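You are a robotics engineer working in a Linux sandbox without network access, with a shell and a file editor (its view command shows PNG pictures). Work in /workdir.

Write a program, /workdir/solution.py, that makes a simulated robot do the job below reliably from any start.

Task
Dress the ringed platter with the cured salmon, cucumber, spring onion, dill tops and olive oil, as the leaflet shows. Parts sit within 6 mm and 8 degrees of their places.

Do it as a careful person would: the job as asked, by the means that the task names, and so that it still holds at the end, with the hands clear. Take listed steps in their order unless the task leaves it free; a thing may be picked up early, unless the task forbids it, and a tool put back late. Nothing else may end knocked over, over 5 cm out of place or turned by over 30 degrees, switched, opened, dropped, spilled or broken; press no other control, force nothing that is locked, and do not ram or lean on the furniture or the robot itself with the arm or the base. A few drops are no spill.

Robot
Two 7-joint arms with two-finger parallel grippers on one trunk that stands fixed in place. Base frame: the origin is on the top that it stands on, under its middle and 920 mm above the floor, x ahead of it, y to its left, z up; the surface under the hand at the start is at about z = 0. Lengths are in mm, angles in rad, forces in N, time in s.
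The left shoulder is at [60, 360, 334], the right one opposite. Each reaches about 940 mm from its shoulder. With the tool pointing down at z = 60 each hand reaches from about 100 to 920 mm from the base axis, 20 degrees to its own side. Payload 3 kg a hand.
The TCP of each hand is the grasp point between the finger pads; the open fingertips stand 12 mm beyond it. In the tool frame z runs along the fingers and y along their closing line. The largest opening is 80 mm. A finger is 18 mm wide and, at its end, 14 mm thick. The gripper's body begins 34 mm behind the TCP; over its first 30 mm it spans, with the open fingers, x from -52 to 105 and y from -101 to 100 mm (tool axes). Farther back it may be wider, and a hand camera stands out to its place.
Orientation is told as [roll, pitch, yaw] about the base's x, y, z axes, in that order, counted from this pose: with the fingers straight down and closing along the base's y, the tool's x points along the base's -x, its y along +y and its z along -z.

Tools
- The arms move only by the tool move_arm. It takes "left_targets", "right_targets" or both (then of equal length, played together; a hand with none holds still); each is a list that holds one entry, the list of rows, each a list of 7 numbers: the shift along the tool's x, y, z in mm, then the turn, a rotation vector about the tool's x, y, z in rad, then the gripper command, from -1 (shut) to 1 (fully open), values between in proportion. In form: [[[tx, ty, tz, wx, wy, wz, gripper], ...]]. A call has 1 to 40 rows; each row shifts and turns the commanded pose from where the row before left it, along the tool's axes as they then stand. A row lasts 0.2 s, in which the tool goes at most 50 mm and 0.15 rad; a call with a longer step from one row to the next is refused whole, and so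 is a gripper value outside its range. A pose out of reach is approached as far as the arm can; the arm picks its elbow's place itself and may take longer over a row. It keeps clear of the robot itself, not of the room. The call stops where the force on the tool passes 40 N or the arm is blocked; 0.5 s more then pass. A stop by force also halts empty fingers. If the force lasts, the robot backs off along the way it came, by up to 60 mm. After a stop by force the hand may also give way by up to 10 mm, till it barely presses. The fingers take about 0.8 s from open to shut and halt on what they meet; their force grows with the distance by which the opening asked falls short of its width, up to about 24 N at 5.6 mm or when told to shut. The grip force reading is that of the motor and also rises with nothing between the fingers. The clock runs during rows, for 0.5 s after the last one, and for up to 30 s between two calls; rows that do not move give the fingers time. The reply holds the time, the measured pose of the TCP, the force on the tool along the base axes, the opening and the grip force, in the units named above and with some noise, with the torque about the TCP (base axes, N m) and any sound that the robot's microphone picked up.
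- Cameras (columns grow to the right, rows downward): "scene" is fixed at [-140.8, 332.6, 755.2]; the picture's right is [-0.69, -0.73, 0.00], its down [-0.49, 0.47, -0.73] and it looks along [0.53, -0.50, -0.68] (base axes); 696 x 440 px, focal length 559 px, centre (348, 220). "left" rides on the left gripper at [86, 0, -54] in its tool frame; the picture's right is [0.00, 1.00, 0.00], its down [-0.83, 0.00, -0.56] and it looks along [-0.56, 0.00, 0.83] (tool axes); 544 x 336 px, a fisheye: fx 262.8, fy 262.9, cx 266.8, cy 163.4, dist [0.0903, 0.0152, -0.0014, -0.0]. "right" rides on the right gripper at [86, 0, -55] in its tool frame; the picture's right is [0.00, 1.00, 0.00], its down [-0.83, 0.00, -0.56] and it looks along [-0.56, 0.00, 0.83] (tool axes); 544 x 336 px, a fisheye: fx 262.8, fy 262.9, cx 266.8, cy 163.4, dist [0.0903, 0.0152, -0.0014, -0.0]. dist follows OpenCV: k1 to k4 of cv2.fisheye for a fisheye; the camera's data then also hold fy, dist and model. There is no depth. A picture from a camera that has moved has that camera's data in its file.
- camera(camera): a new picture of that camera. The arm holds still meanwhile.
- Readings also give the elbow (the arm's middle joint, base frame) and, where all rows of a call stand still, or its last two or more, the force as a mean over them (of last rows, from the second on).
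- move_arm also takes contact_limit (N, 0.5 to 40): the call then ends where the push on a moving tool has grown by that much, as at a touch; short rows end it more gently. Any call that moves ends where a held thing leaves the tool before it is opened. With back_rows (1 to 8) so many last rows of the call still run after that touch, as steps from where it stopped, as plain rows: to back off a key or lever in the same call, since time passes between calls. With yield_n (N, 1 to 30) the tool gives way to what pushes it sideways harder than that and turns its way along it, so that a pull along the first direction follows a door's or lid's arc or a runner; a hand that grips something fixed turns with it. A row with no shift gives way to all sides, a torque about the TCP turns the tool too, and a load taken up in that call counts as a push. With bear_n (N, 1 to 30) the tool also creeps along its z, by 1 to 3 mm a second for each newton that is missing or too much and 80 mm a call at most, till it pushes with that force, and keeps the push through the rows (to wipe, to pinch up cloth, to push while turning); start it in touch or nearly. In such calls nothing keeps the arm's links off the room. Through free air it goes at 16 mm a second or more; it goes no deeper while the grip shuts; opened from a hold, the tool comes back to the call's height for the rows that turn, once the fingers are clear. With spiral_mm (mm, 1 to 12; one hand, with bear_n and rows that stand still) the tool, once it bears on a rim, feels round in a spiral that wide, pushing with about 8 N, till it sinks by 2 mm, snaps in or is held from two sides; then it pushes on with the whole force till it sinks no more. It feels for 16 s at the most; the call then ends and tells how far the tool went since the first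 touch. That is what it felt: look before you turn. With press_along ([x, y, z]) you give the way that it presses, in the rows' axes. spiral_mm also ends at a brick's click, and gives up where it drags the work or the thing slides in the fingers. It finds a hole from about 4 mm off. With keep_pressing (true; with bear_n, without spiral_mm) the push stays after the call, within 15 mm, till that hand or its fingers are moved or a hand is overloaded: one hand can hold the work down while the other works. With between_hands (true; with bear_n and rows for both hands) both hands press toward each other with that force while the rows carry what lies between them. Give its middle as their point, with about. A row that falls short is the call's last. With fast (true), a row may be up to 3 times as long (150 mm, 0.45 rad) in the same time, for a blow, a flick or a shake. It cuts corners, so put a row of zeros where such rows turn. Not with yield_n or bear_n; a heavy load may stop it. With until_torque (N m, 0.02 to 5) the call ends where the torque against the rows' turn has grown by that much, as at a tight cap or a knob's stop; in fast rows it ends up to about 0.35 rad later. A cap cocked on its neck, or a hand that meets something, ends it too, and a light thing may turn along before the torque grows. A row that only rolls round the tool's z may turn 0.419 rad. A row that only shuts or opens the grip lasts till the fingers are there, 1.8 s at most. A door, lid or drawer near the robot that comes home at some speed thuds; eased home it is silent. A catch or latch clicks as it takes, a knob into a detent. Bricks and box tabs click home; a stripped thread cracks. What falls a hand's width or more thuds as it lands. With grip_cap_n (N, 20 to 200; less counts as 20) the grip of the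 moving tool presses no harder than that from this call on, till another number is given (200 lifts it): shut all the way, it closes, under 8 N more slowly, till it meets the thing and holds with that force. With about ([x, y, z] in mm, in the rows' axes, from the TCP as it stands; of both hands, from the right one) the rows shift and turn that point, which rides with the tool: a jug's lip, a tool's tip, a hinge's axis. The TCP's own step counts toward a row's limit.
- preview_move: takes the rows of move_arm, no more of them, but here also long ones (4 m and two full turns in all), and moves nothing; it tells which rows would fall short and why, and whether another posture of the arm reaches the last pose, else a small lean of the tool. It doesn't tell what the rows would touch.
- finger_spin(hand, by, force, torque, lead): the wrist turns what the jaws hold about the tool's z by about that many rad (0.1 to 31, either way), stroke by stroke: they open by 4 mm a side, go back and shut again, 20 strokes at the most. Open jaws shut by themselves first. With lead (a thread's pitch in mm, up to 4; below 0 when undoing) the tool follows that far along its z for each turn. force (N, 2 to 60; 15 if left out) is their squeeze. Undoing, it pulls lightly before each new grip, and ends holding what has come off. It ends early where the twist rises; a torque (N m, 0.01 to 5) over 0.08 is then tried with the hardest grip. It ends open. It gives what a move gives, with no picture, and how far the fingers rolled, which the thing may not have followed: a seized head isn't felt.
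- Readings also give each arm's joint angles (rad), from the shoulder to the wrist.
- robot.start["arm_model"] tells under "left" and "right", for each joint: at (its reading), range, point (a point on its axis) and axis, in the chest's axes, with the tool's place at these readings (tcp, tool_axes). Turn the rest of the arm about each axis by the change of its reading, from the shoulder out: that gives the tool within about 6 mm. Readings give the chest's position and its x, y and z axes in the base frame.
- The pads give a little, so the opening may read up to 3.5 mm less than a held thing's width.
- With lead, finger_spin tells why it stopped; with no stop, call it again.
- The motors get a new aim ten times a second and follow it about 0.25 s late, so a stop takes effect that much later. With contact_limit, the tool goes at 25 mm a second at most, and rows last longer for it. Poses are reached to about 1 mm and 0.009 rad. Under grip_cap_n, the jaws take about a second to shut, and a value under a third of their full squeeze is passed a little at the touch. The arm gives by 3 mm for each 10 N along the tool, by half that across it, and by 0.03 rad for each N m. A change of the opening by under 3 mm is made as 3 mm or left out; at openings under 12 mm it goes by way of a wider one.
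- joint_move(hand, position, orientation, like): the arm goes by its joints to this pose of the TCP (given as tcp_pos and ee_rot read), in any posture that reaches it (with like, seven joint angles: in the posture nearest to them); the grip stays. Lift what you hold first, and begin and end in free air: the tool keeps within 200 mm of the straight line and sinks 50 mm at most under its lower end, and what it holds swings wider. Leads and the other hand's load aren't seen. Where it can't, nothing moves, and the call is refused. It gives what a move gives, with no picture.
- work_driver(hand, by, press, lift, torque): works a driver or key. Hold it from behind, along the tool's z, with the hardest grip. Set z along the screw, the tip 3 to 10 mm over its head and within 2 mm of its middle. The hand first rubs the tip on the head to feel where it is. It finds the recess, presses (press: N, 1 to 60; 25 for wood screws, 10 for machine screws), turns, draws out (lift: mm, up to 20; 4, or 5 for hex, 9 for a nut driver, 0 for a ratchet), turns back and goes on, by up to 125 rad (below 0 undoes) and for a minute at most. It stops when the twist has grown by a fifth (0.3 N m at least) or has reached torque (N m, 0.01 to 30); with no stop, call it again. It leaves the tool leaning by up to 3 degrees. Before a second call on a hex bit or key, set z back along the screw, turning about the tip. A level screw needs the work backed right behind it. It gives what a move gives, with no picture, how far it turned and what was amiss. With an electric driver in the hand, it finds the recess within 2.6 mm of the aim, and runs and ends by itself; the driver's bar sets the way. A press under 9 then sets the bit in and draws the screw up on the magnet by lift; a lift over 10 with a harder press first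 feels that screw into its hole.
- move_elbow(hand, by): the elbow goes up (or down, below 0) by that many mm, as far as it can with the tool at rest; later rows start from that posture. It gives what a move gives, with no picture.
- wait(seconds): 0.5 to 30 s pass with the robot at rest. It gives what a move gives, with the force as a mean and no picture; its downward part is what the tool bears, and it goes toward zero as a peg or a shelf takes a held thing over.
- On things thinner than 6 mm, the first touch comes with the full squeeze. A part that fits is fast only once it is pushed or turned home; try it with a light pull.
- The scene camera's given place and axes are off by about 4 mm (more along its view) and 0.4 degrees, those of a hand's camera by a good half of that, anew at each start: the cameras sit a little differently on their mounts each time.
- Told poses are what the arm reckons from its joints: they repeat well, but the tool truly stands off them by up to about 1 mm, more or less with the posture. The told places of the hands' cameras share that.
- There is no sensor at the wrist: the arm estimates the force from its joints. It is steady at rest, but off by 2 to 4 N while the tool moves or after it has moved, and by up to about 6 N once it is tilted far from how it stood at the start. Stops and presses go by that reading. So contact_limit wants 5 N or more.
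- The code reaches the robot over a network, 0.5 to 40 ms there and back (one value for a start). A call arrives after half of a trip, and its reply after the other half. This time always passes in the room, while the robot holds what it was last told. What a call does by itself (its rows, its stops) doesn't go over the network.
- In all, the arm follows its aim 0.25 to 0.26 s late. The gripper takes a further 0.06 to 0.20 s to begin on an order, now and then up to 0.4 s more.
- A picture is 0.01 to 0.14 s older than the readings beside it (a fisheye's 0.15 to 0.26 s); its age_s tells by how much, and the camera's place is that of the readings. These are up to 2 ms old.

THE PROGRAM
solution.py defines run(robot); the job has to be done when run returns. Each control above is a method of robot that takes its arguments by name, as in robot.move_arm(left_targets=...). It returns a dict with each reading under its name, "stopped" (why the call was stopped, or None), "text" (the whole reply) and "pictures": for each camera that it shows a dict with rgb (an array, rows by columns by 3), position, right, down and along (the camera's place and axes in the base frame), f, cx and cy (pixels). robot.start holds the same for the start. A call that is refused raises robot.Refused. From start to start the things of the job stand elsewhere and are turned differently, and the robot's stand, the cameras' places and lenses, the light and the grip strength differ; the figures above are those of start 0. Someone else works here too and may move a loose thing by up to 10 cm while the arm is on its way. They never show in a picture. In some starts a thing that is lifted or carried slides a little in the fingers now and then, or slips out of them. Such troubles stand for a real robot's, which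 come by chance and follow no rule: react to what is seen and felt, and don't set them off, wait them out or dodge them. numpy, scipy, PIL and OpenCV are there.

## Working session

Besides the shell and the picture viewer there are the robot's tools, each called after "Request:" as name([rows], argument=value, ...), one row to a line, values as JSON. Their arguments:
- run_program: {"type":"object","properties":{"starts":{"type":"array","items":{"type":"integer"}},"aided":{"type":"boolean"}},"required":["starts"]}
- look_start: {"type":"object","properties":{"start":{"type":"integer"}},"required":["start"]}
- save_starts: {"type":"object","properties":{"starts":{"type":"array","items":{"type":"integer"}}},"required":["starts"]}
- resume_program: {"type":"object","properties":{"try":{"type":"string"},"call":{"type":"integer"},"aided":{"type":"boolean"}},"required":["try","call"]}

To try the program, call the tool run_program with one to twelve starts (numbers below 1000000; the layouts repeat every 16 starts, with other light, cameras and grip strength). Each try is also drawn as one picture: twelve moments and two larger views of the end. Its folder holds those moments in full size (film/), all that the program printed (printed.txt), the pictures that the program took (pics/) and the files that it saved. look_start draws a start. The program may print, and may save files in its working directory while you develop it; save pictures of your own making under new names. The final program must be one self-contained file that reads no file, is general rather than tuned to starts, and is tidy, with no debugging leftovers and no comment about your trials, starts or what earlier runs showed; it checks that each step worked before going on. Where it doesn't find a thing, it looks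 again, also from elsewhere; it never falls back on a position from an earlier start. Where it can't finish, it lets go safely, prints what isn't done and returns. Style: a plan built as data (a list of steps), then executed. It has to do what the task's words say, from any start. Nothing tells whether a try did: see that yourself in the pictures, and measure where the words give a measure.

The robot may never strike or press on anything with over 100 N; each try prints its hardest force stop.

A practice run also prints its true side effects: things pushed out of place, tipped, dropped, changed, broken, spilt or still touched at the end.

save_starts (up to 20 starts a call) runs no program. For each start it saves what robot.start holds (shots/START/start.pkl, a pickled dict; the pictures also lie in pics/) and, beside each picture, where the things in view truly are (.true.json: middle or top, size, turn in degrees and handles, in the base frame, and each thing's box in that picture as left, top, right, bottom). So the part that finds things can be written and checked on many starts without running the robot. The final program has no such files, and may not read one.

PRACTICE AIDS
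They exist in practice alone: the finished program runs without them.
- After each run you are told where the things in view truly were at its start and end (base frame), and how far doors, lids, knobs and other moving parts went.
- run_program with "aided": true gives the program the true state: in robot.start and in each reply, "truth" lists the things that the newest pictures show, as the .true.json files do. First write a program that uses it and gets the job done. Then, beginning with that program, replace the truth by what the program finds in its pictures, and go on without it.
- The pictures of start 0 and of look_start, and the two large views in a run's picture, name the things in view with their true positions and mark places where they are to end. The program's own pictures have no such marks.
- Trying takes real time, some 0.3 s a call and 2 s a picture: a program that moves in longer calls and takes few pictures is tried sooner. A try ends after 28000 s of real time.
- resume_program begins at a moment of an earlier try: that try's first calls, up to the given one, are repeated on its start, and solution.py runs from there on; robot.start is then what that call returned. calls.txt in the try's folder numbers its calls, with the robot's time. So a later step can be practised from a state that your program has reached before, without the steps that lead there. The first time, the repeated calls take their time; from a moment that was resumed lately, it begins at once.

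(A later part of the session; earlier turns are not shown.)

```bash
cd /workdir/dev; cat src/54_detect.py src/80_lookout.py
```

```text
# ---------------------------------------------------------------- finding parts

VOXEL = 4.0
FAIR_AGREEMENT = 0.45
DILL_PLAY = 2.4  # how far a dill top's stem can stand off the middle of a roll's hole
TO_BUSHY_SIDE = turn(UP, 30 * DEG)  # from the belly of an upright dill top


def carve(views, points, colour, scene):
    """How surely each point lies in something of the colour that is none of the known parts."""
    flat = points.reshape(-1, 3)
    hits, misses, open_ = np.zeros(len(flat)), np.zeros(len(flat)), np.arange(len(flat))
    for view in views:
        spots = view.project(flat[open_])
        shown = view.shows(flat[open_], spots)
        weight = sample(view.unexplained(scene), spots[shown])
        value = sample(cv2.dilate(view.mask(colour), np.ones((2, 2))), spots[shown] + 0.5)
        hits[open_[shown]] += weight * value
        misses[open_[shown]] += weight * (1 - value)
        open_ = open_[misses[open_] < 3.5 + 2 * hits[open_]]
    return (hits / (hits + misses + 0.01) * ramp(hits, 1.0, 1.5)).reshape(points.shape[:-1])


def best_views(views, point, count=5):
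    """Views that show the surroundings of the point from near by and from different sides."""
    around = point + circle(22, 0, 8)
    worth = np.array([view.shows(around).mean() ** 2 / view.pixel_size(point) for view in views])
    lines = np.array([view.eye - point for view in views])
    chosen = []
    while len(chosen) < count and worth.max() > 0.01:
        chosen.append(views[worth.argmax()])
        worth *= ramp(angle_between(lines, lines[worth.argmax()]), 0, 30 * DEG)
    return chosen


def face_colours(part, views, height, radii):
    """Colours on rings across the part at that height, from the view that faces them best."""
    outward = part.axis * np.sign(height - part.kind.height / 2)
    points = carried(part.frame, circle(np.array(radii)[:, None, None], height, 36))
    facing = [np.cos(angle_between(view.eye - part.middle, outward)) * view.shows(points).mean()
              for view in views]
    view = views[np.argmax(facing)]
    return sample(view.rgb, view.project(points)) * 100 / view.lens.white


def paleness(part, views):
    """How pale the green on top of the part is: a cup's cut face is, a curl's skin is not."""
    r, g, b = np.moveaxis(face_colours(part, views, 25, (15, 17, 19, 21)), -1, 0)
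    return np.median((b / (g + 5) * (b < 0.9 * g)).max(0))


def turned_round(part):
    return Part(part.kind, part.at(part.kind.outline[-1][0]), -part.axis)


def flat_end_down(part, views):
    """A lying salmon roll, with its foot at the end that is smooth."""
    roughness = [np.log(face_colours(part, views, height, (7, 9, 11))[..., 0] + 6).std()
                 for height, _ in part.kind.outline]
    return part if roughness[0] < roughness[1] else turned_round(part)


def drooping(part, views, scene, but):
    """A dill top in the rack, leaning to the side to which its head spreads."""
    sides = unit(np.cross(UP, [view.eye - part.middle for view in views]))
    steps, offsets = np.arange(-22, 23), []
    for view, side in zip(views, sides):
        points = part.at(np.arange(45, 95)[:, None, None]) + steps[:, None] * side
        green = sample(view.mask("green") * view.unexplained(scene, but), view.project(points))
        offsets.append((green @ steps).sum() / (green.sum() + 1))
    axis = unit(UP + 3 * DEG * unit(np.linalg.lstsq(sides, offsets, rcond=0.1)[0]))
    return Part(part.kind, part.at(28) - 28 * axis, axis)


def settled(part, views, scene, but=()):
    """A part that seems to stand level or in the rack, taken as standing exactly so."""
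    if part.kind.slender:
        if part.tilt < 25 * DEG:
            foot = np.r_[part.middle[:2], RACK_FLOOR]
            if scene.rack_distance(foot[None])[0] < 0:
                part = fit(Part(part.kind, foot, UP), views, scene, SOCKETED, but)[0]
                return drooping(part, views, scene, but) if part.kind is DILL else part
        return part
    ground = scene.support(part.foot[None])[0]
    ends = np.array([part.foot, part.at(part.kind.height)])
    lying = np.r_[part.middle[:2], ground + part.kind.outline[0][1]]
    if abs(part.axis[2]) < 0.2 and norm(part.middle - lying) < 4 and not np.ptp(scene.support(ends)):
        axis = unit(part.axis * [1, 1, 0])
        return Part(part.kind, lying - axis * part.kind.height / 2, axis)
    level = np.ptp(scene.support(part.foot + circle(0.3 * part.kind.radius, 0, 8))) == 0
    if part.tilt > (10 if level else 6) * DEG or abs(part.foot[2] - ground) > 3.5:
        return part
    if scene.support(part.foot + circle(part.kind.radius - 2, 0, 16)).max() > ground:
        return part
    return fit(Part(part.kind, np.r_[part.middle[:2], ground], UP), views, scene, LEVEL, but)[0]


def round_part_at(middle, kind, views, scene):
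    """The best account of a round part at about that place, and how well it agrees."""
    def attempt(kind, axis):
        return fit(Part(kind, middle - axis * kind.height / 2, axis), views, scene, ROUGH)

    part, agreement = attempt(kind, UP)
    if kind is CURL:
        cup, as_cup = attempt(CUP, UP)
        if paleness(part, views) + as_cup - agreement > 0.22:
            part, agreement = cup, as_cup
    if kind is SALMON or part.kind is CURL and agreement < 0.55:
        lying = max((attempt(kind, axis) for axis in circle(1.0, 0, 8)[:4]), key=lambda f: f[1])
        if lying[1] > agreement + 0.04:
            part, agreement = lying
    if part.tilt > 130 * DEG:
        part = turned_round(part)
    return part, agreement


def find_round_parts(views, scene, points, kind):
    """Enter in the scene the parts of the kind's colour and size that it lacks."""
    filled = carve(views, points, kind.colour, scene) * scene.may_hold_part(points)
    sides = np.array([1.25 * kind.radius, 1.25 * kind.radius, 4 if kind is OIL else 16]) / VOXEL
    if kind is OIL:
        sides[:2] = 4
    solid = ndimage.uniform_filter(filled, sides.round()) > 0.68
    score = ndimage.gaussian_filter(filled, kind.radius / VOXEL / 2, mode="constant") * solid
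    raised = points[..., 2] - scene.support(points[:, :, :1]) - kind.height / 2
    score *= np.where(np.abs(raised) < 6, 2, 1)
    while score.max() > 0:
        index = np.unravel_index(score.argmax(), score.shape)
        middle = points[index] - UP * (raised[index] if abs(raised[index]) < 6 else 0)
        score *= norm((points - middle) * [1, 1, 0.4]) > 1.3 * kind.radius
        part, agreement = round_part_at(middle, kind, best_views(views, middle), scene)
        if agreement > FAIR_AGREEMENT and scene.has_room_for(part):
            scene.parts.append(part)


def longest_streak(filled, points):
    """The two ends of the best filled straight line of voxels, or None."""
    seeds = np.argwhere(filled > 0.6)
    if not len(seeds):
        return None
    seeds = seeds[::1 + len(seeds) // 1500]
    rise = (np.arange(300) + 0.5) / 300
    ways = heading(2.4 * np.arange(300)) * np.sqrt(1 - rise ** 2)[:, None] + rise[:, None] * UP
    soft = 0.7 * filled + 0.3 * ndimage.gaussian_filter(filled, 1.0)

    def along(seed, way, steps):
        index = seed[..., None, :] + way[..., None, :] * steps[:, None]
        return ndimage.map_coordinates(soft, np.moveaxis(index, -1, 0), order=1)

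    score = along(seeds[:, None], ways, np.linspace(-6.5, 6.5, 10)).mean(-1)
    k, j = np.unravel_index(score.argmax(), score.shape)
    if score[k, j] < 0.33:
        return None
    steps = np.arange(0, 14, 0.5)
    ends = [sign * steps[np.cumsum(along(seeds[k], sign * ways[j], steps) - 0.3).argmax()]
            for sign in (-1, 1)]
    return [points[tuple(seeds[k])] + VOXEL * end * ways[j] for end in ends]


def find_parts_in_rack(views, scene, points):
    """Enter in the scene the parts in the holes of the rack that it lacks."""
    for foot in carried(scene.rack, np.array([(x, 0, RACK_FLOOR) for x in RACK_HOLES])):
        stalk = foot + circle(1.5, 0, 4) + UP * np.arange(26, 56, 3)[:, None, None]
        if (norm(points[..., 0, :] - foot).min() < 10 and scene.has_room_for(Part(ONION, foot, UP))
                and carve(views, stalk, "green", scene).mean() > 0.5):
            near = best_views(views, foot + 40 * UP)
            guesses = [fit(Part(kind, foot, UP), near, scene, SOCKETED)[0] for kind in (ONION, DILL)]
            cover = overlaps(guesses, near, scene)
            if cover.max() > 0.25:
                scene.parts.append(guesses[cover.argmax()])


def find_slender_parts(views, scene, points):
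    """Enter in the scene the onion brushes and dill tops that it lacks."""
    filled = carve(views, points, "green", scene) * scene.may_hold_part(points)
    while (ends := longest_streak(filled, points)) is not None:
        middle, axis = np.mean(ends, 0), unit(ends[1] - ends[0] + 1e-3 * UP)
        near = best_views(views, middle)
        guesses = [Part(kind, head - way * (kind.height + 1), way) for kind in (ONION, DILL)
                   for head, way in zip(ends, (-axis, axis))]
        guesses = [fit(guess, near, scene, ROUGH)[0] for guess in guesses]
        guesses = [replace(guess, foot=guess.at(shift)) for guess in guesses
                   for shift in range(-32, 25, 4)]
        cover = overlaps(guesses, near, scene)
        part, agreement = fit(guesses[cover.argmax()], near, scene, CLOSE)
        streak = Part(ONION, middle - axis * ONION.height / 2, axis)
        filled *= streak.distance(points) > 1
        if agreement > FAIR_AGREEMENT and scene.has_room_for(part):
            scene.parts.append(part)
            left = filled > 0.1
            filled[left] = carve(views, points[left], "green", scene)


def find_parts(views, scene, low, high):
    """Enter in the scene all parts between two corners of the counter that it lacks."""
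    points = np.stack(np.mgrid[low[0]:high[0]:VOXEL, low[1]:high[1]:VOXEL, 2:96:VOXEL], -1)
    known = len(scene.parts)
    for kind in (CURL, SALMON, OIL):
        find_round_parts(views, scene, points, kind)
    if scene.rack is not None:
        find_parts_in_rack(views, scene, points)
    find_slender_parts(views, scene, points)
    for part in scene.parts[known:]:
        measure(part, views, scene)
    for part in scene.parts[known:][::-1]:
        if not scene.has_room_for(part):
            scene.parts.remove(part)


def is_gone(part, views, scene):
    """Whether a view has a free sight of where the part was, and does not show it there."""
    if part.kind.slender:
        core = np.array([part.at(h) for h in np.linspace(4, 0.85 * part.kind.height, 16)])
    else:
        height = part.kind.outline[0][0] + 3 if part.kind is OIL else 0.75 * part.kind.height
        core = carried(part.frame, circle(0.55 * part.kind.radius, height, 16))
    shares = []
    for view in views:
        free = view.shows(core) & ~scene.hides(core, view.eye, [part])
        if free.sum() > 5:
            mask = cv2.dilate(view.mask(part.kind.colour), np.ones((5, 5)))
            shares.append(sample(mask, view.project(core[free])).mean())
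    return bool(shares) and np.mean(shares) < 0.6


def bushy_side(dill):
    return TO_BUSHY_SIDE @ dill.belly


def measure(part, views, scene):
    """Bring a part of the scene up to date, and tell whether the views bear it out."""
    views = best_views(views, part.middle)
    found, agreement = fit(part, views, scene, CLOSE, [part])
    if agreement < FAIR_AGREEMENT:
        return False
    found = settled(found, views, scene, [part])
    part.foot, part.axis = found.foot, found.axis
    return True


def measure_seated(part, views, scene):
    """The same for a part that was set into another; a slender one can only tip in its hole."""
    found, agreement = fit(part, views, scene, LEVEL, [part])
    needed = 0.3 if part.kind is OIL else FAIR_AGREEMENT  # its rim hardly shows against white
    if agreement < needed or is_gone(part, views, scene):
        return False
    if part.kind.slender:
        part.axis = unit(found.at(part.kind.outline[-1][0] - 4) - part.foot)
    else:
        part.foot = found.foot
    return True


def measure_planted(dill, roll, views):
    """The same for a dill top in a roll, by its head, since its stem hardly shows.

    It either stands along the hole's wall on its bushy side, or has fallen across the hole.
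    """
    offsets = np.mgrid[-22:23, -22:23, 44:66].reshape(3, -1).T
    leaves = np.prod([sample(view.mask("leaf"), view.project(roll.foot + offsets))
                      for view in views], 0)
    head = leaves @ offsets * [1, 1, 0] / (leaves.sum() + 1)
    if leaves.sum() < 300 or norm(head) > 13:
        return False
    wall = DILL_PLAY * unit(head)
    foot = wall if norm(head - 4.2 * bushy_side(dill)) < 4.3 else -wall
    dill.foot, dill.axis = roll.foot + foot, unit(wall - foot + SALMON.height * UP)
    return True
# ---------------------------------------------------------------- keeping track of the counter

SURVEY_HEIGHT, SWEEP_HEIGHT = 440.0, 290.0
# Where to look for the platter: ahead of the robot first, then farther to the sides.
SURVEY_SPOTS = [[(480, -400), (340, -280), (480, -130), (340, 20)],
                [(480, 150), (340, 280), (340, -560)]]
# Where to look for the parts, counted from the platter.
SWEEP_SPOTS = [(130, -280), (-70, -330), (-40, -200), (130, -100), (-80, -10), (130, 80),
               (-100, 170), (170, 260), (-60, 330), (200, 370)]


class Lookout:
    """Maps the counter with the hand cameras and keeps the map up to date."""

    def __init__(self, arms, scene):
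        self.arms, self.scene = arms, scene
        self.sweeps = 0
        self.platter_lost = False

    def survey(self):
        arm, scene, views = self.arms[0], self.scene, []
        arm.take_the_floor()
        for spots in SURVEY_SPOTS:
            views += self.views_down([(x, y, SURVEY_HEIGHT) for x, y in spots], 90 * DEG)
            if self.find_platter(views):
                break
        else:
            raise Setback("the ringed platter is not to be seen")
        self.sweep(views)
        scene.unknown = 0.0

    def views_down(self, eyes, bearing):
        """Pictures straight down from as many of the places as a hand can reach."""
        views = []
        for eye in eyes:
            for arm in self.arms:
                with suppress(Setback):
                    arm.take_the_floor()
                    views.append(arm.look_down(np.array(eye, float), bearing))
                    break
        return views

    def find_platter(self, views):
        """Enter the platter and the leaflet in the scene, and tell whether they were found."""
        scene = self.scene
        for middle, _ in sorted(find_discs(views), key=lambda disc: abs(disc[1] - PLATTER_RADIUS)):
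            for arm in self.arms:
                arm.lens.white = platter_white(views, middle)
            leaflet = find_leaflet(views, middle)
            if leaflet is not None:
                scene.platter, scene.leaflet, scene.unknown = pose(middle), leaflet, DILL.height
                if self.calibrate(views):
                    return True
        return False

    def calibrate(self, survey):
        """Calibrate both cameras on the disc taken for the platter; tell whether it has rings."""
        scene, views = self.scene, list(survey)
        for arm in self.arms[::-1]:
            arm.take_the_floor()
            own = []
            for distance, slant in ((270, 15), (200, 35), (200, 35), (220, 30)):
                target = scene.platter[:3, 3] + PLATTER_RIM * UP
                with suppress(Setback):
                    own.append(arm.look_at(target, distance, slant * DEG, own[1:]))
            views += own
        lenses = [arm.lens for arm in self.arms if any(view.lens is arm.lens for view in views)]
        middle, scene.platter_radius = fit_rim(views, scene.platter[:3, 3], lenses)
        for lens in lenses:
            lens.white = platter_white([view for view in views if view.lens is lens], middle)
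        for view in views:
            view.masks.clear()
        clearness, bearing = ring_pattern(views[len(survey):], middle)
        scene.platter = pose(middle, turn(UP, bearing))
        return clearness > 0.04

    def sweep(self, earlier=()):
        """Look over the whole counter, from other places each time, and map it anew."""
        scene = self.scene
        middle = scene.platter[:3, 3] + 30 * min(self.sweeps, 1) * heading(2.4 * self.sweeps)
        self.sweeps += 1
        views = self.views_down([middle + (x, y, SWEEP_HEIGHT) for x, y in SWEEP_SPOTS], 0)
        views += earlier
        scene.rack = find_rack(views, scene)
        map_surfaces(views, scene)
        self.review(views, (90, middle[1] - 370), (760, middle[1] + 440))

    def review(self, views, low, high):
        """Between two corners, forget the loose parts that are gone and enter the new ones."""
        scene = self.scene
        for part in scene.loose_parts():
            inside = (part.middle[:2] > low).all() and (part.middle[:2] < high).all()
            if inside and is_gone(part, best_views(views, part.middle), scene):
                scene.parts.remove(part)
        find_parts(views, scene, low, high)

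    def views_of(self, point, distance, slant, sides):
        """A picture of the point for each entry of `sides`, which lists the sides to prefer."""
        views = []
        right, left = self.arms
        far = norm(point - right.chain.shoulder) > norm(point - left.chain.shoulder) + 130
        for toward in sides:
            for arm in (left, right) if right.load or far and not left.load else (right, left):
                with suppress(Setback):
                    arm.take_the_floor()
                    views.append(arm.look_at(point, distance, slant, views, toward))
                    break
        if len(views) < 2:
            raise Setback("no camera gets a look at a place")
        return views

    def platter_views(self, arms):
        """A picture from each of the hands where it is, set right by the platter's rim."""
        views = [arm.look() for arm in arms]
        errors = [register(view, self.scene) for view in views]
        for arm, error in zip(arms, errors):
            arm.error = np.zeros(3) if error is None else error
        self.platter_lost = len(views) > 1 and all(error is None for error in errors)
        if self.platter_lost:
            raise Setback("the platter is not where it was")
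        return views

    def views_round(self, point, distance=200, slant=45 * DEG, sides=((),) * 3):
        """Pictures of a point on the platter from three sides, set right by its rim."""
        views = self.views_of(point, distance, slant, sides)
        for view in views:
            register(view, self.scene)
        return views

    def views_of_planted(self, roll):
        """Pictures of what stands in the roll, from sides that show little green behind it."""
        outward = unit((roll.foot - self.scene.platter[:3, 3]) * [1, 1, 0])
        sides = turn(UP, np.array([0, 140, -140]) * DEG) @ outward
        return self.views_round(roll.at(34), 145, 62 * DEG, sides[:, None])

    def measure_from_above(self, part):
        views = self.views_round(part.at(part.kind.height), 175, 12 * DEG)
        measure_seated(part, views, self.scene)

    def find_platter_again(self):
        scene, old = self.scene, self.scene.platter
        views = self.views_of(old[:3, 3], 330, 20 * DEG, [()] * 3)
        for middle, _ in find_discs(views):
            if norm(middle - old[:3, 3]) < 150:
                scene.platter = pose(middle, turn(UP, ring_pattern(views, middle)[1]))
                self.platter_lost = False
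        for part in set(scene.parts) - set(scene.loose_parts()):
            part.foot = part.moved(scene.platter @ inverse(old)).foot

    def look_over_platter(self):
        """Take back the steps whose parts are no longer on the platter."""
        views = self.views_round(self.scene.platter[:3, 3] + 30 * UP, 260)
        for part in self.scene.parts:
            if part.step and is_gone(part, views, self.scene):
                part.step = None

    def search_round(self, point):
        views = self.views_of(point * [1, 1, 0], 240, 28 * DEG, [()] * 4)
        self.review(views, point[:2] - 150, point[:2] + 150)

    def inspect(self, part):
        """Look closely at where the part was; return the part that is there now, or None."""
        scene, middle = self.scene, part.middle
        views = self.views_of(middle, 175, 32 * DEG, [()] * 3)
        scene.parts.remove(part)
        self.review(views, middle[:2] - 125, middle[:2] + 125)
        found = min(scene.loose_parts(), key=lambda other: norm(other.middle - middle), default=None)
        if found is None or norm(found.middle - middle) > 20:
            if is_gone(part, views, scene) or not measure(part, views, scene):
                return None
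            scene.parts.append(found := part)
        found.inspected, found.failures = True, part.failures
        if found.kind is SALMON and found.tilt > 60 * DEG:
            views = self.views_of(middle, 150, 55 * DEG, [[found.axis], [-found.axis]])
            turned = flat_end_down(found, views)
            found.foot, found.axis = turned.foot, turned.axis
        return found

    def inspect_lookalikes(self, kind):
        for part in self.scene.loose_parts():
            alike = (part.kind.colour, part.kind.slender) == (kind.colour, kind.slender)
            if alike and not part.inspected and part in self.scene.parts:
                self.inspect(part)
            if self.scene.loose_parts(kind):
                return

    def find(self, kind, near):
        """A loose part of the kind, freshly measured."""
        searches = [self.sweep, lambda: self.inspect_lookalikes(kind)]
        for _ in range(10):
            loose = self.scene.loose_parts(kind)
            if loose:
                part = self.inspect(min(loose, key=lambda p: (p.failures, norm(p.middle - near))))
                if part and part.kind is kind:
                    part.belly = unit(part.axis * part.axis[2] - UP)
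                    return part
            elif searches:
                searches.pop(0)()
        for part in self.scene.loose_parts():
            part.inspected = False
        raise Setback(f"no {kind.name} is to be seen")
```

```bash
cd /workdir/dev; cat src/00_head.py src/30_scene.py src/40_view.py src/52_fit.py; cat t78.py; cat lost.py
```

```text
"""Dress the ringed platter as its leaflet shows.

The hand cameras map the counter and measure each part; a model of the arms and of the counter
chooses the hand, the grasp and the way. Lengths are in mm, angles in rad, poses are 4 x 4
matrices in the base frame.
"""
from collections import namedtuple
from contextlib import suppress
from dataclasses import dataclass, field, replace

import cv2
import numpy as np
from scipy import ndimage
from scipy.optimize import least_squares
from scipy.sparse.csgraph import dijkstra
from scipy.spatial.transform import Rotation

UP = np.array([0.0, 0.0, 1.0])
DOWNWARD = np.diag([-1.0, 1.0, -1.0])
DEG = np.pi / 180


class Setback(Exception):
    """A step did not work out; it may be tried again from a fresh look."""
# ---------------------------------------------------------------- the things on the counter

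# The opening at which the pads touch a part, by how much they close further to hold it, from which
# force on it is held well, by how much a looser grip is tightened, and which force would harm it.
Pinch = namedtuple("Pinch", "width bite least step most", defaults=[1.0, np.inf])


@dataclass(frozen=True)
class Kind:
    """A kind of part. All are round; heights run along the axis from the lower end."""
    name: str
    colour: str
    bulk: tuple       # cylinders (from, to, radius) that enclose it
    outline: tuple    # circles (height, radius) that span what the cameras measure
    handle: tuple     # the heights between which the pads may hold it
    pinch: Pinch
    rim: tuple = ()   # height, radius and width of a bright band on its top
    crown: tuple = ()  # circles that span its leaves

    @property
    def height(self):
        return self.bulk[-1][1]

    @property
    def radius(self):
        return self.bulk[-1][2]

    @property
    def slender(self):
        return len(self.bulk) > 1


OIL = Kind("olive oil dish", "yellow", ((0, 27, 24.5),), ((17, 21.0), (27, 21.8)),
           (10, 27), Pinch(48.0, 3.0, 2.0), rim=(27, 23.2, 2.0))
CUP = Kind("cucumber cup", "green", ((0, 26, 23),), ((0, 22.8), (25.7, 22.8)),
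           (8, 26), Pinch(46.0, 3.0, 2.0), rim=(25.7, 20.0, 6.0))
CURL = Kind("cucumber curl", "green", ((0, 27, 22.5),), ((0, 21.5), (25, 21.5)),
            (8, 25), Pinch(44.5, 3.8, 2.0))
SALMON = Kind("salmon roll", "red", ((0, 30, 14),), ((0, 13.2), (27, 13.4)),
              (3, 28), Pinch(28.0, 0.3, 1.5, 0.35, 6.0))
ONION = Kind("spring onion brush", "green", ((0, 48, 6.5), (48, 64, 9)), ((0, 5.6), (41, 5.4)),
             (38, 58), Pinch(12.8, 2.3, 2.0), crown=((41, 5.4), (60, 8)))
DILL = Kind("dill top", "green", ((0, 40, 2.5), (40, 52, 9), (52, 72, 15)), ((0, 2.0), (38, 2.0)),
            (52, 66), Pinch(32.8, 1.0, 3.0, 0.4, 12.0), crown=((38, 2), (58, 13), (67, 10)))


@dataclass(eq=False)
class Part:
    kind: Kind
    foot: np.ndarray
    axis: np.ndarray
    belly: np.ndarray = field(default_factory=lambda: np.zeros(3))  # the way to its heavy side
    step: tuple = None       # the step of the plan that it fulfils where it is
    inspected: bool = False  # it has been looked at from close by
    failures: int = 0        # how often it could not be taken

    def at(self, height):
        return self.foot + self.axis * height

    @property
    def middle(self):
        return self.at(self.kind.height / 2)

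    @property
    def tilt(self):
        return angle_between(self.axis, UP)

    @property
    def frame(self):
        return pose(self.foot, swing(UP, self.axis))

    def moved(self, frame):
        return Part(self.kind, carried(frame, self.foot[None])[0], frame[:3, :3] @ self.axis,
                    frame[:3, :3] @ self.belly)

    def balls(self):
        return beads([(self.at(a + min(r, b - a) / 2), self.at(b - min(r, b - a) / 2), r)
                      for a, b, r in self.kind.bulk])

    def distance(self, points):
        height = (points - self.foot) @ self.axis
        across = norm(points - self.foot - height[..., None] * self.axis)
        return np.min([prism_distance(across - r, np.abs(height - (a + b) / 2) - (b - a) / 2)
                       for a, b, r in self.kind.bulk], 0)


PLATTER_RADIUS, PLATTER_RIM, PLATTER_FLOOR = 115.3, 14.0, 9.0
RING_CIRCLE, RING_RADIUS, RING_TOP = 68.0, 29.0, 12.0
BOARD_TOP, PLATE_TOP = 8.0, 28.0
RACK_SIZE, RACK_FLOOR = np.array([200.0, 44.0, 22.0]), 5.0
RACK_HOLES = np.arange(-80, 81, 32)
LEAFLET_SIZE, LEAFLET_MARGIN = np.array([135.0, 420.0, 265.0]), 6.0
WORK_WIDTH = 400.0
MAP_CORNER, MAP_CELL, MAP_SHAPE = np.array([60.0, -780.0]), 3.0, (250, 440)


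def map_points(height):
    cells = MAP_CORNER + MAP_CELL * np.stack(np.indices(MAP_SHAPE), -1)
    return np.dstack([cells, np.full(MAP_SHAPE, float(height))])


def map_lookup(grid, points):
    index = np.moveaxis((points[..., :2] - MAP_CORNER) / MAP_CELL, -1, 0)
    return ndimage.map_coordinates(grid, index, order=1, mode="nearest")


@dataclass
class Scene:
    """What is known of the counter."""
    platter: np.ndarray = None   # frame under its middle, x toward the ring nearest the leaflet
    platter_radius: float = PLATTER_RADIUS
    leaflet: np.ndarray = None   # frame at the middle of its lower edge, x toward its back
    rack: np.ndarray = None      # frame under its middle, x along it
    boards: np.ndarray = field(  # map of the signed distance from the cutting boards
        default_factory=lambda: np.full(MAP_SHAPE, 200.0))
    bare: np.ndarray = None      # map of how far the bare counter extends round each cell
    unknown: float = 270.0       # the height up to which things may stand that are not mapped yet
    cramped: bool = False        # the usual margins leave no way to take a part
    columns: list = field(default_factory=list)
    plates: list = field(default_factory=list)
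    parts: list = field(default_factory=list)

    def loose_parts(self, kind=None):
        return [part for part in self.parts if part.step is None and kind in (None, part.kind)]

    def discs(self):
        return [(self.platter[:2, 3], PLATTER_RADIUS, PLATTER_RIM)] + self.plates

    def in_work_area(self, points, margin=0):
        return np.abs(points[..., 1] - self.platter[1, 3] - 40) < WORK_WIDTH - margin

    def support(self, points):
        """The height of the surface under each point."""
        height = np.where(map_lookup(self.boards, points) < 0, BOARD_TOP, 0.0)
        on_platter = norm(points[..., :2] - self.platter[:2, 3]) < PLATTER_RADIUS
        return np.where(on_platter, PLATTER_FLOOR, height)

    def leaflet_distance(self, points):
        x, y, z = np.moveaxis(carried(inverse(self.leaflet), points), -1, 0)
        depth, width, height = LEAFLET_SIZE
        off_face = (z * depth - x * height) / np.hypot(depth, height)
        return prism_distance(np.abs(y) - width / 2, np.maximum(off_face, z - height))

    def leaflet_outline(self):
        corners = LEAFLET_SIZE * np.array([(0, -0.5, 0), (0, 0.5, 0), (1, 0.5, 1), (1, -0.5, 1)])
        sides = np.linspace(corners, np.roll(corners, -1, 0), 20, axis=1)
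        return carried(self.leaflet, sides.reshape(-1, 3))

    def rack_distance(self, points):
        if self.rack is None:
            return np.full(points.shape[:-1], np.inf)
        across = rectangle_distance(carried(inverse(self.rack), points), RACK_SIZE)
        return prism_distance(across, points[..., 2] - RACK_SIZE[2])

    def column_distance(self, points):
        """Distance of each point from the columns that carry the robot's shoulders."""
        across = np.min([norm(points[..., :2] - column) for column in self.columns], 0)
        z = points[..., 2]
        return prism_distance(across - np.interp(z, (90, 150), (72, 58)), z - 390)

    def may_hold_part(self, points):
        return self.in_work_area(points) & (self.leaflet_distance(points) > 8)

    def has_room_for(self, part):
        """Whether the part can be where it seems to be: in no other, and above the counter."""
        upper = part.at(0.75 * part.kind.height)[None]
        lowest = min(part.at(height)[2] - radius * np.sin(part.tilt)
                     for height, radius in ((0, 0), *part.kind.outline))
        return (min(lowest, upper[0, 2]) > -7
                and all(other.distance(upper)[0] > 0 for other in self.parts if other is not part))

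    def hides(self, points, eye, but=()):
        """Whether a part, the rack or the platter's rings stand between each point and the eye."""
        steps = np.array([0, 2, 5, 9, 14, 20, 27, 35, 44, 54, 65, 77])
        line = points[:, None] + unit(eye - points)[:, None] * steps[:, None]
        hidden = (self.support(points) == PLATTER_FLOOR) & (points[:, 2] < RING_TOP + 1)
        for part in self.parts:
            if part not in but and (norm(points - part.middle) < 120).any():
                hidden |= (part.distance(line) < 1.5).any(1)
        return hidden | (self.rack_distance(line) < 1).any(1)

    def green_behind(self, points, eye, but=()):
        """Whether the eye sees each point against a green part."""
        line = points[:, None] + unit(points - eye)[:, None] * np.arange(4, 200, 5)[:, None]
        backed = np.zeros(len(points), bool)
        for part in set(self.parts) - set(but):
            if part.kind.colour == "green" and (norm(points - part.middle) < 220).any():
                backed |= (part.distance(line) < 1).any(1)
        return backed

    def distance(self, points, but=()):
        """Signed distance of each point from everything known, except the parts in `but`."""
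        z = points[..., 2]
        if self.leaflet is None:
            return z - self.unknown
        unseen = prism_distance(WORK_WIDTH + 150 - np.abs(points[..., 1] - self.platter[1, 3]),
                                z - 290)
        leaflet_margin, part_margin = (0, -2) if self.cramped else (LEAFLET_MARGIN, 0)
        result = np.minimum(self.leaflet_distance(points) - leaflet_margin, unseen)
        low = points[z < 190]
        height = low[:, 2]
        gaps = [height - self.unknown,
                prism_distance(map_lookup(self.boards, low), height - BOARD_TOP)]
        gaps += [prism_distance(norm(low[:, :2] - middle) - radius, height - top)
                 for middle, radius, top in self.discs()]
        gaps = np.min(gaps + [self.rack_distance(low)], 0)
        for part in self.parts:
            if part not in but:
                x, y, _ = part.middle
                near = np.flatnonzero((np.abs(low[:, 0] - x) < 130) & (np.abs(low[:, 1] - y) < 130))
                gaps[near] = np.minimum(gaps[near], part.distance(low[near]) - part_margin)
        result[z < 190] = np.minimum(result[z < 190], gaps)
        return result
# ---------------------------------------------------------------- pictures


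class Lens:
    """A hand camera: its fisheye, its white, and how it sits against where it is said to sit."""

    def __init__(self, picture):
        self.focal = np.array([picture["f"], picture["fy"]])
        self.centre = np.array([picture["cx"], picture["cy"]])
        self.terms = [*picture["dist"][::-1], 1.0]
        self.correction = np.eye(4)
        self.white = None

    def project(self, points):
        across = np.maximum(np.hypot(points[..., 0], points[..., 1]), 1e-9)
        angle = np.minimum(np.arctan2(across, points[..., 2]), 1.8)
        bent = angle * np.polyval(self.terms, angle * angle)
        return points[..., :2] * (bent / across)[..., None] * self.focal + self.centre


def camera_pose(picture):
    axes = np.array([picture["right"], picture["down"], picture["along"]]).T
    return pose(picture["position"], Rotation.from_matrix(axes).as_matrix())


def sample(image, spots):
    """The image's values at pixel places (..., 2)."""
    if image.ndim == 3:
        return np.stack([sample(image[..., k], spots) for k in range(3)], -1)
    return ndimage.map_coordinates(image, [spots[..., 1], spots[..., 0]], np.float32, order=1,
                                   mode="nearest")


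def ramp(value, low, high):
    return np.clip((value - low) / (high - low), 0, 1)


def between(value, low, high, soft):
    return ramp(np.minimum(value - low, high - value), -soft, soft)


# Tests on red, green and blue, which are scaled so that the platter has 100 of each.
COLOURS = {
    "green": lambda r, g, b: ramp((1.15 * g - r - 0.15 * b - 0.6) / (g + 4), 0.02, 0.1) * (b < g),
    "stalk": lambda r, g, b: ramp(g / (r + 0.5), 0.9, 0.96) * between(b / (g + 0.5), 0.2, 0.95, 0.05),
    "leaf": lambda r, g, b: ramp((g - 1.6 * r + 0.45 * b) / (g + 3), -0.02, 0.12) * (b < 0.9 * g)
    * ramp(r, 40, 25),
    "red": lambda r, g, b: ramp((r - 1.55 * g) / (r + 5), 0.02, 0.16),
    "yellow": lambda r, g, b: between((r - 1.5) / (g + 0.5), 0.96, 1.27, 0.04)
    * ramp((b + 1) / (g + 0.5), 0.44, 0.3),
    "wood": lambda r, g, b: between(r / (g + 0.5), 1.14, 1.5, 0.04)
    * between(b / (g + 0.5), 0.35, 0.9, 0.05) * ramp(g, 16, 26),
    "pale": lambda r, g, b: between(b / (r + 0.5), 0.75, 1.35, 0.06) * ramp(g, 25, 40),
    "white": lambda r, g, b: between(b / (r + 0.5), 0.8, 1.3, 0.06) * ramp(g, 50, 66),
    "grey": lambda r, g, b: between(b / (r + 0.5), 0.65, 1.4, 0.06) * ramp(g, 66, 50)
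    * (1 - COLOURS["green"](r, g, b)),
    "blue": lambda r, g, b: ramp(b / (g + 3), 1.2, 1.6),
    "dark": lambda r, g, b: ramp(np.maximum(r, b), 32, 22) * (1 - COLOURS["green"](r, g, b)),
}


class View:
    """One picture of a hand camera, with the places where the robot itself is in the way."""

    def __init__(self, picture, lens, tool, gap, bodies):
        self.rgb, self.lens = np.asarray(picture["rgb"]), lens
        self.told = camera_pose(picture)
        self.masks = {}
        self.clear_depth = np.full(self.rgb.shape[:2], 5000, np.float32)
        hand = np.split(finger_points(gap), 2)
        hand += [np.array([(x, y + d, z) for x in (-20, 24) for d in (0, 20) for z in (-34, -50)])
                 for y in range(-100, 100, 20)]
        for ball in sorted(bodies, key=lambda ball: -norm(ball[:3] - self.eye)):
            sight = ball[:3] - self.eye
            if angle_between(sight, self.told[:3, 2]) < 1.3:
                self.cover(carried(pose(ball[:3], swing(UP, sight)), circle(ball[3], 0, 16)),
                           norm(sight))
        for points in hand:
            self.cover(carried(tool, points), 0, margin=9)
        self.clear_depth[[0, 1, -2, -1]] = self.clear_depth[:, [0, 1, -2, -1]] = 0

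    def cover(self, points, depth, margin=0):
        hull = cv2.convexHull(self.project(points).round().astype(np.int32))
        cv2.fillConvexPoly(self.clear_depth, hull, float(depth))
        cv2.polylines(self.clear_depth, [hull], True, float(depth), 2 * margin + 1)

    @property
    def frame(self):
        return self.told @ self.lens.correction

    @property
    def eye(self):
        return self.frame[:3, 3]

    def project(self, points):
        frame = self.frame
        return self.lens.project((points - frame[:3, 3]) @ frame[:3, :3])

    def shows(self, points, spots=None):
        """Whether each point is in the picture and not behind the robot."""
        spots = self.project(points) if spots is None else spots
        index = np.clip(spots.round().astype(int), 0, np.array(self.rgb.shape[1::-1]) - 1)
        return self.clear_depth[index[..., 1], index[..., 0]] > norm(points - self.eye)

    def unexplained(self, scene, but=()):
        """An image that is 0 where the leaflet or a known part shows, and 1 elsewhere."""
        image = np.ones(self.rgb.shape[:2], np.uint8)
        cv2.fillPoly(image, [self.project(scene.leaflet_outline()).astype(np.int32)], 0)
        for part in set(scene.parts) - set(but):
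            for low, high, radius in part.kind.bulk:
                points = np.vstack([circle(radius + 3, h, 16) for h in (low - 2, high + 3)])
                spots = self.project(carried(part.frame, points))
                if angle_between(part.middle - self.eye, self.told[:3, 2]) < 1.3:
                    cv2.fillConvexPoly(image, cv2.convexHull(spots.round().astype(np.int32)), 0)
        return image

    def pixel_size(self, point):
        return norm(point - self.eye) / self.lens.focal[0]

    def mask(self, colour):
        """How surely each pixel has the colour, from 0 to 1."""
        if colour not in self.masks:
            smooth = cv2.GaussianBlur(self.rgb.astype(np.float32), (0, 0), 0.8)
            r, g, b = np.moveaxis(smooth * (100 / self.lens.white), -1, 0)
            self.masks[colour] = COLOURS[colour](r, g, b).astype(np.float32)
        return self.masks[colour]


def consensus(views, points, image_of, prior=0.0):
    """The mean, over the views that show each point, of an image made from each view."""
    total, weight = np.zeros(points.shape[:-1]), np.full(points.shape[:-1], prior + 1e-6)
    for view in views:
        spots = view.project(points)
        shown = view.shows(points, spots)
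        total += shown * sample(image_of(view), spots)
        weight += shown
    return total / weight


def coloured(views, points, colour):
    return consensus(views, points, lambda view: view.mask(colour))
# ---------------------------------------------------------------- measuring a part

# How far a guess may be off: sideways, in height, in tilt; and how far to search for edges.
Doubt = namedtuple("Doubt", "sideways height tilt reaches")
ROUGH = Doubt(12.0, 4.0, 20 * DEG, (9, 6, 4, 2.5, 2))
CLOSE = Doubt(4.0, 4.0, 12 * DEG, (5, 3, 2))
LEVEL = Doubt(8.0, 0.02, 0.02 * DEG, (5, 3, 2))
HELD = Doubt(3.0, 3.0, 6 * DEG, (7, 5, 3, 2))
SLID = Doubt(2.0, 2.0, 0.02 * DEG, (7, 5, 3, 2))
SOCKETED = Doubt(4.0, 0.02, 1 * DEG, (4, 2))
Edges = namedtuple("Edges", "points spots normals weights")


def silhouette(part, view):
    """Points of the part's frame that outline its colour in the view, and their pixel normals."""
    points = np.vstack([circle(radius, height, 40) for height, radius in part.kind.outline])
    spots = view.project(carried(part.frame, points)).astype(np.float32)
    if part.kind is OIL:
        seen = [cv2.pointPolygonTest(spots[40:] if k < 40 else spots[:40], spot.tolist(), False) > 0
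                for k, spot in enumerate(spots)]
        if sum(seen) < 8:
            return np.zeros((0, 3)), np.zeros((0, 2))
        points, spots = points[seen], spots[seen]
    hull = cv2.convexHull(spots, returnPoints=False)[:, 0]
    hull = np.r_[hull, hull[0]]
    way = np.r_[0, np.cumsum(norm(np.diff(spots[hull], axis=0)))]
    marks = np.linspace(0, way[-1], 72, endpoint=False)
    piece = np.searchsorted(way, marks, "right") - 1
    normals = unit(spots[hull[piece + 1]] - spots[hull[piece]])[:, ::-1] * [1, -1]
    points = np.stack([np.interp(marks, way, column) for column in points[hull].T], -1)
    real = points[:, 2] < (part.kind.outline[-1][0] - 0.1 if part.kind.slender else np.inf)
    return points[real], normals[real]


def colour_edges(part, view, reach):
    """Where the part's colour ends, searched across its expected outline."""
    points, normals = silhouette(part, view)
    spots = view.project(carried(part.frame, points))
    size = view.pixel_size(part.middle)
    steps = np.arange(-int(2 * reach / size) - 8, int(2 * reach / size) + 9) / 2
    lines = spots[:, None] + steps[:, None] * normals[:, None]
    kernel = np.r_[np.ones(6), 0, -np.ones(6)] / 6

    def filtered(values, weights):
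        return ndimage.correlate1d(values, weights, axis=1, mode="nearest")

    colours = sample(view.rgb, lines)
    if part.kind is ONION:  # its stalk fades from green to white
        contrast = norm(filtered(np.sqrt(colours / view.lens.white), kernel))
        fall = filtered(sample(view.mask("stalk"), lines), kernel.clip(0)) * np.tanh(4 * contrast)
    else:
        fall = filtered(sample(view.mask(part.kind.colour), lines), kernel)
    best = (fall * (1 - 0.5 * (steps / steps[-1]) ** 2)).argmax(1)
    change = norm(ndimage.gaussian_filter1d(colours, 1.2, axis=1, order=1))
    change = change ** 4 * np.exp(-((steps - steps[best, None] + 0.3) / 1.7) ** 2) + 1e-12
    spots = spots + ((change * steps).sum(1) / change.sum(1))[:, None] * normals
    return Edges(points, spots, normals, ramp(fall[np.arange(len(best)), best], 0.25, 0.6))


def rim_band(part, view, reach):
    """Where the bright rim on top of a cup or dish is seen."""
    height, radius, width = part.kind.rim
    outward = circle(1.0, 0, 48)
    steps = np.arange(-reach - width, reach + width + 0.01, 0.25)
    lines = view.project(carried(part.frame, outward[:, None] * (radius + steps)[:, None]
                                 + height * UP))
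    level = np.sqrt(sample(view.rgb, lines) @ ([0.0, 0.4, 0.6] / view.lens.white))
    rise = ndimage.gaussian_filter1d(level, 2.0, order=1, mode="nearest")
    half = round(2 * width)
    band = np.sqrt(np.maximum(rise[:, :-2 * half], 0) * np.maximum(-rise[:, 2 * half:], 0))
    band *= 1 - 0.5 * (steps[half:-half] / steps[half]) ** 2
    spots = lines[np.arange(len(lines)), half + band.argmax(1)]
    ring = lines[:, len(steps) // 2]
    along = unit(np.roll(ring, 1, 0) - np.roll(ring, -1, 0))
    return Edges(radius * outward + height * UP, spots, along[:, ::-1] * [1, -1],
                 ramp(band.max(1), 0.004, 0.015))


def seen_edges(part, view, scene, reach, but):
    """All edges of the part that nothing hides in the view."""
    found = [colour_edges(part, view, reach)]
    if part.kind.rim and angle_between(view.eye - part.at(part.kind.height), part.axis) < 62 * DEG:
        found.append(rim_band(part, view, reach))
    edges = Edges(*(np.concatenate(column) for column in zip(*found)))
    points = carried(part.frame, edges.points)
    clear = view.shows(points) & view.shows(points, edges.spots)
    clear &= ~scene.hides(points, view.eye, but)
    if part.kind is DILL and part.tilt < 45 * DEG:
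        clear &= ~scene.green_behind(points, view.eye, but)
    return Edges(*(column[clear] for column in edges))


def fit(guess, views, scene, doubt, but=()):
    """The part as the views show it, and the share of its edges that bear this out."""
    scales = np.array([doubt.sideways, doubt.sideways, doubt.height, doubt.tilt, doubt.tilt])
    across = guess.frame[:3, :2]

    def changed(values):
        change = values * scales
        spin = rotation_matrix(across @ change[3:])
        return pose(guess.middle + change[:3], spin) @ pose(-guess.middle)

    def misses(values, seen):
        frame = changed(values)
        return np.concatenate([((view.project(carried(frame, edges.points)) - edges.spots)
                                * edges.normals).sum(-1) / blur for view, edges, blur in seen])

    values = np.zeros(5)
    for reach in doubt.reaches:
        part, seen = guess.moved(changed(values)), []
        back = inverse(changed(values)) @ part.frame
        for view in views:
            edges = seen_edges(part, view, scene, reach, but)
            blur = np.hypot(0.7, 0.6 / view.pixel_size(part.middle))
            seen.append((view, edges._replace(points=carried(back, edges.points)), blur))
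        if sum(len(edges.points) for _, edges, _ in seen) < 12:
            return guess, 0.0
        weights = np.concatenate([edges.weights for _, edges, _ in seen])
        for _ in range(4):
            miss = misses(values, seen)
            slopes = np.stack([misses(values + 0.01 * e, seen) - miss for e in np.eye(5)], 1) / 0.01
            trust = 0.2 * weights / (1 + (miss / (0.6 * reach)) ** 2)
            values = values - np.linalg.solve(slopes.T * trust @ slopes + np.eye(5),
                                              slopes.T * trust @ miss + values)
    agreement = weights * np.exp(-(misses(values, seen) / 2) ** 2)
    return guess.moved(changed(values)), agreement.mean()


def agreeing_edges(part, agreement, views, scene):
    """How many edges bear out a fitted part; its agreement says little where few are in sight."""
    return agreement * sum(len(seen_edges(part, view, scene, 2, ()).points) for view in views)


def overlaps(parts, views, scene, but=()):
    """How well each of some accounts of one part covers the patch of its colour, from 0 to 1."""
    shared, joint = np.zeros(len(parts)), np.full(len(parts), 1e-6)
    for view in views:
        drawn = np.zeros((len(parts), *view.rgb.shape[:2]), np.uint8)
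        for image, part in zip(drawn, parts):
            crown = [circle(radius, height, 12) for height, radius in part.kind.crown]
            for points in [silhouette(part, view)[0], np.reshape(crown, (-1, 3))]:
                points = carried(part.frame, points)
                points = points[scene.rack_distance(points) > -1]
                if len(points):
                    spots = (8 * view.project(points)).astype(np.int32)
                    cv2.fillConvexPoly(image, cv2.convexHull(spots), 1, shift=3)
        size = view.pixel_size(parts[0].middle)
        window = cv2.dilate(drawn.max(0), np.ones((3, 3)), iterations=1 + int(9 / size))
        window = (window * view.unexplained(scene, but) > 0) & (view.clear_depth > 1000)
        seen, drawn = view.mask(parts[0].kind.colour)[window], drawn[:, window]
        shared += size * np.minimum(drawn, seen).sum(1)
        joint += size * np.maximum(drawn, seen).sum(1)
    return shared / joint
from lost import *
D=load();ims=[];labs=[]
for n in (1,8,9,15,25,33,34,38,41,42,46,49):
    d=D[n];sc=d['sc'];k=len(sc.parts);c=np.array(d['t']['centre']);t=time.time()
    find_parts(d['vs'],sc,d['at'][:2]-150,d['at'][:2]+150)
    print(n,d['t']['tilt'],[(p.kind.name[-4:],(p.middle-c).round(),round(p.tilt/DEG)) for p in sc.parts[k:]],[int(v.shows(c[None])[0]) for v in d['vs']])
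    for v in d['vs'][::2]: ims.append(crop(v,c,58,260)[0]);labs.append(str(n))
mont(ims,6,'../v/a.png',labels=labs)
from rl import *
import copy,sys,time
def load():
    D=pickle.load(open('/tmp/lost.pkl','rb'))
    for d in D:
        for p in d['sc'].parts: p.kind=KINDS[p.kind.name]
        M=[t for t in d['miss'] if 'dill' in t['name']]
        d['t']=M and min(M,key=lambda t:norm(t['centre'][:2]-d['at'][:2]))
    return D
```

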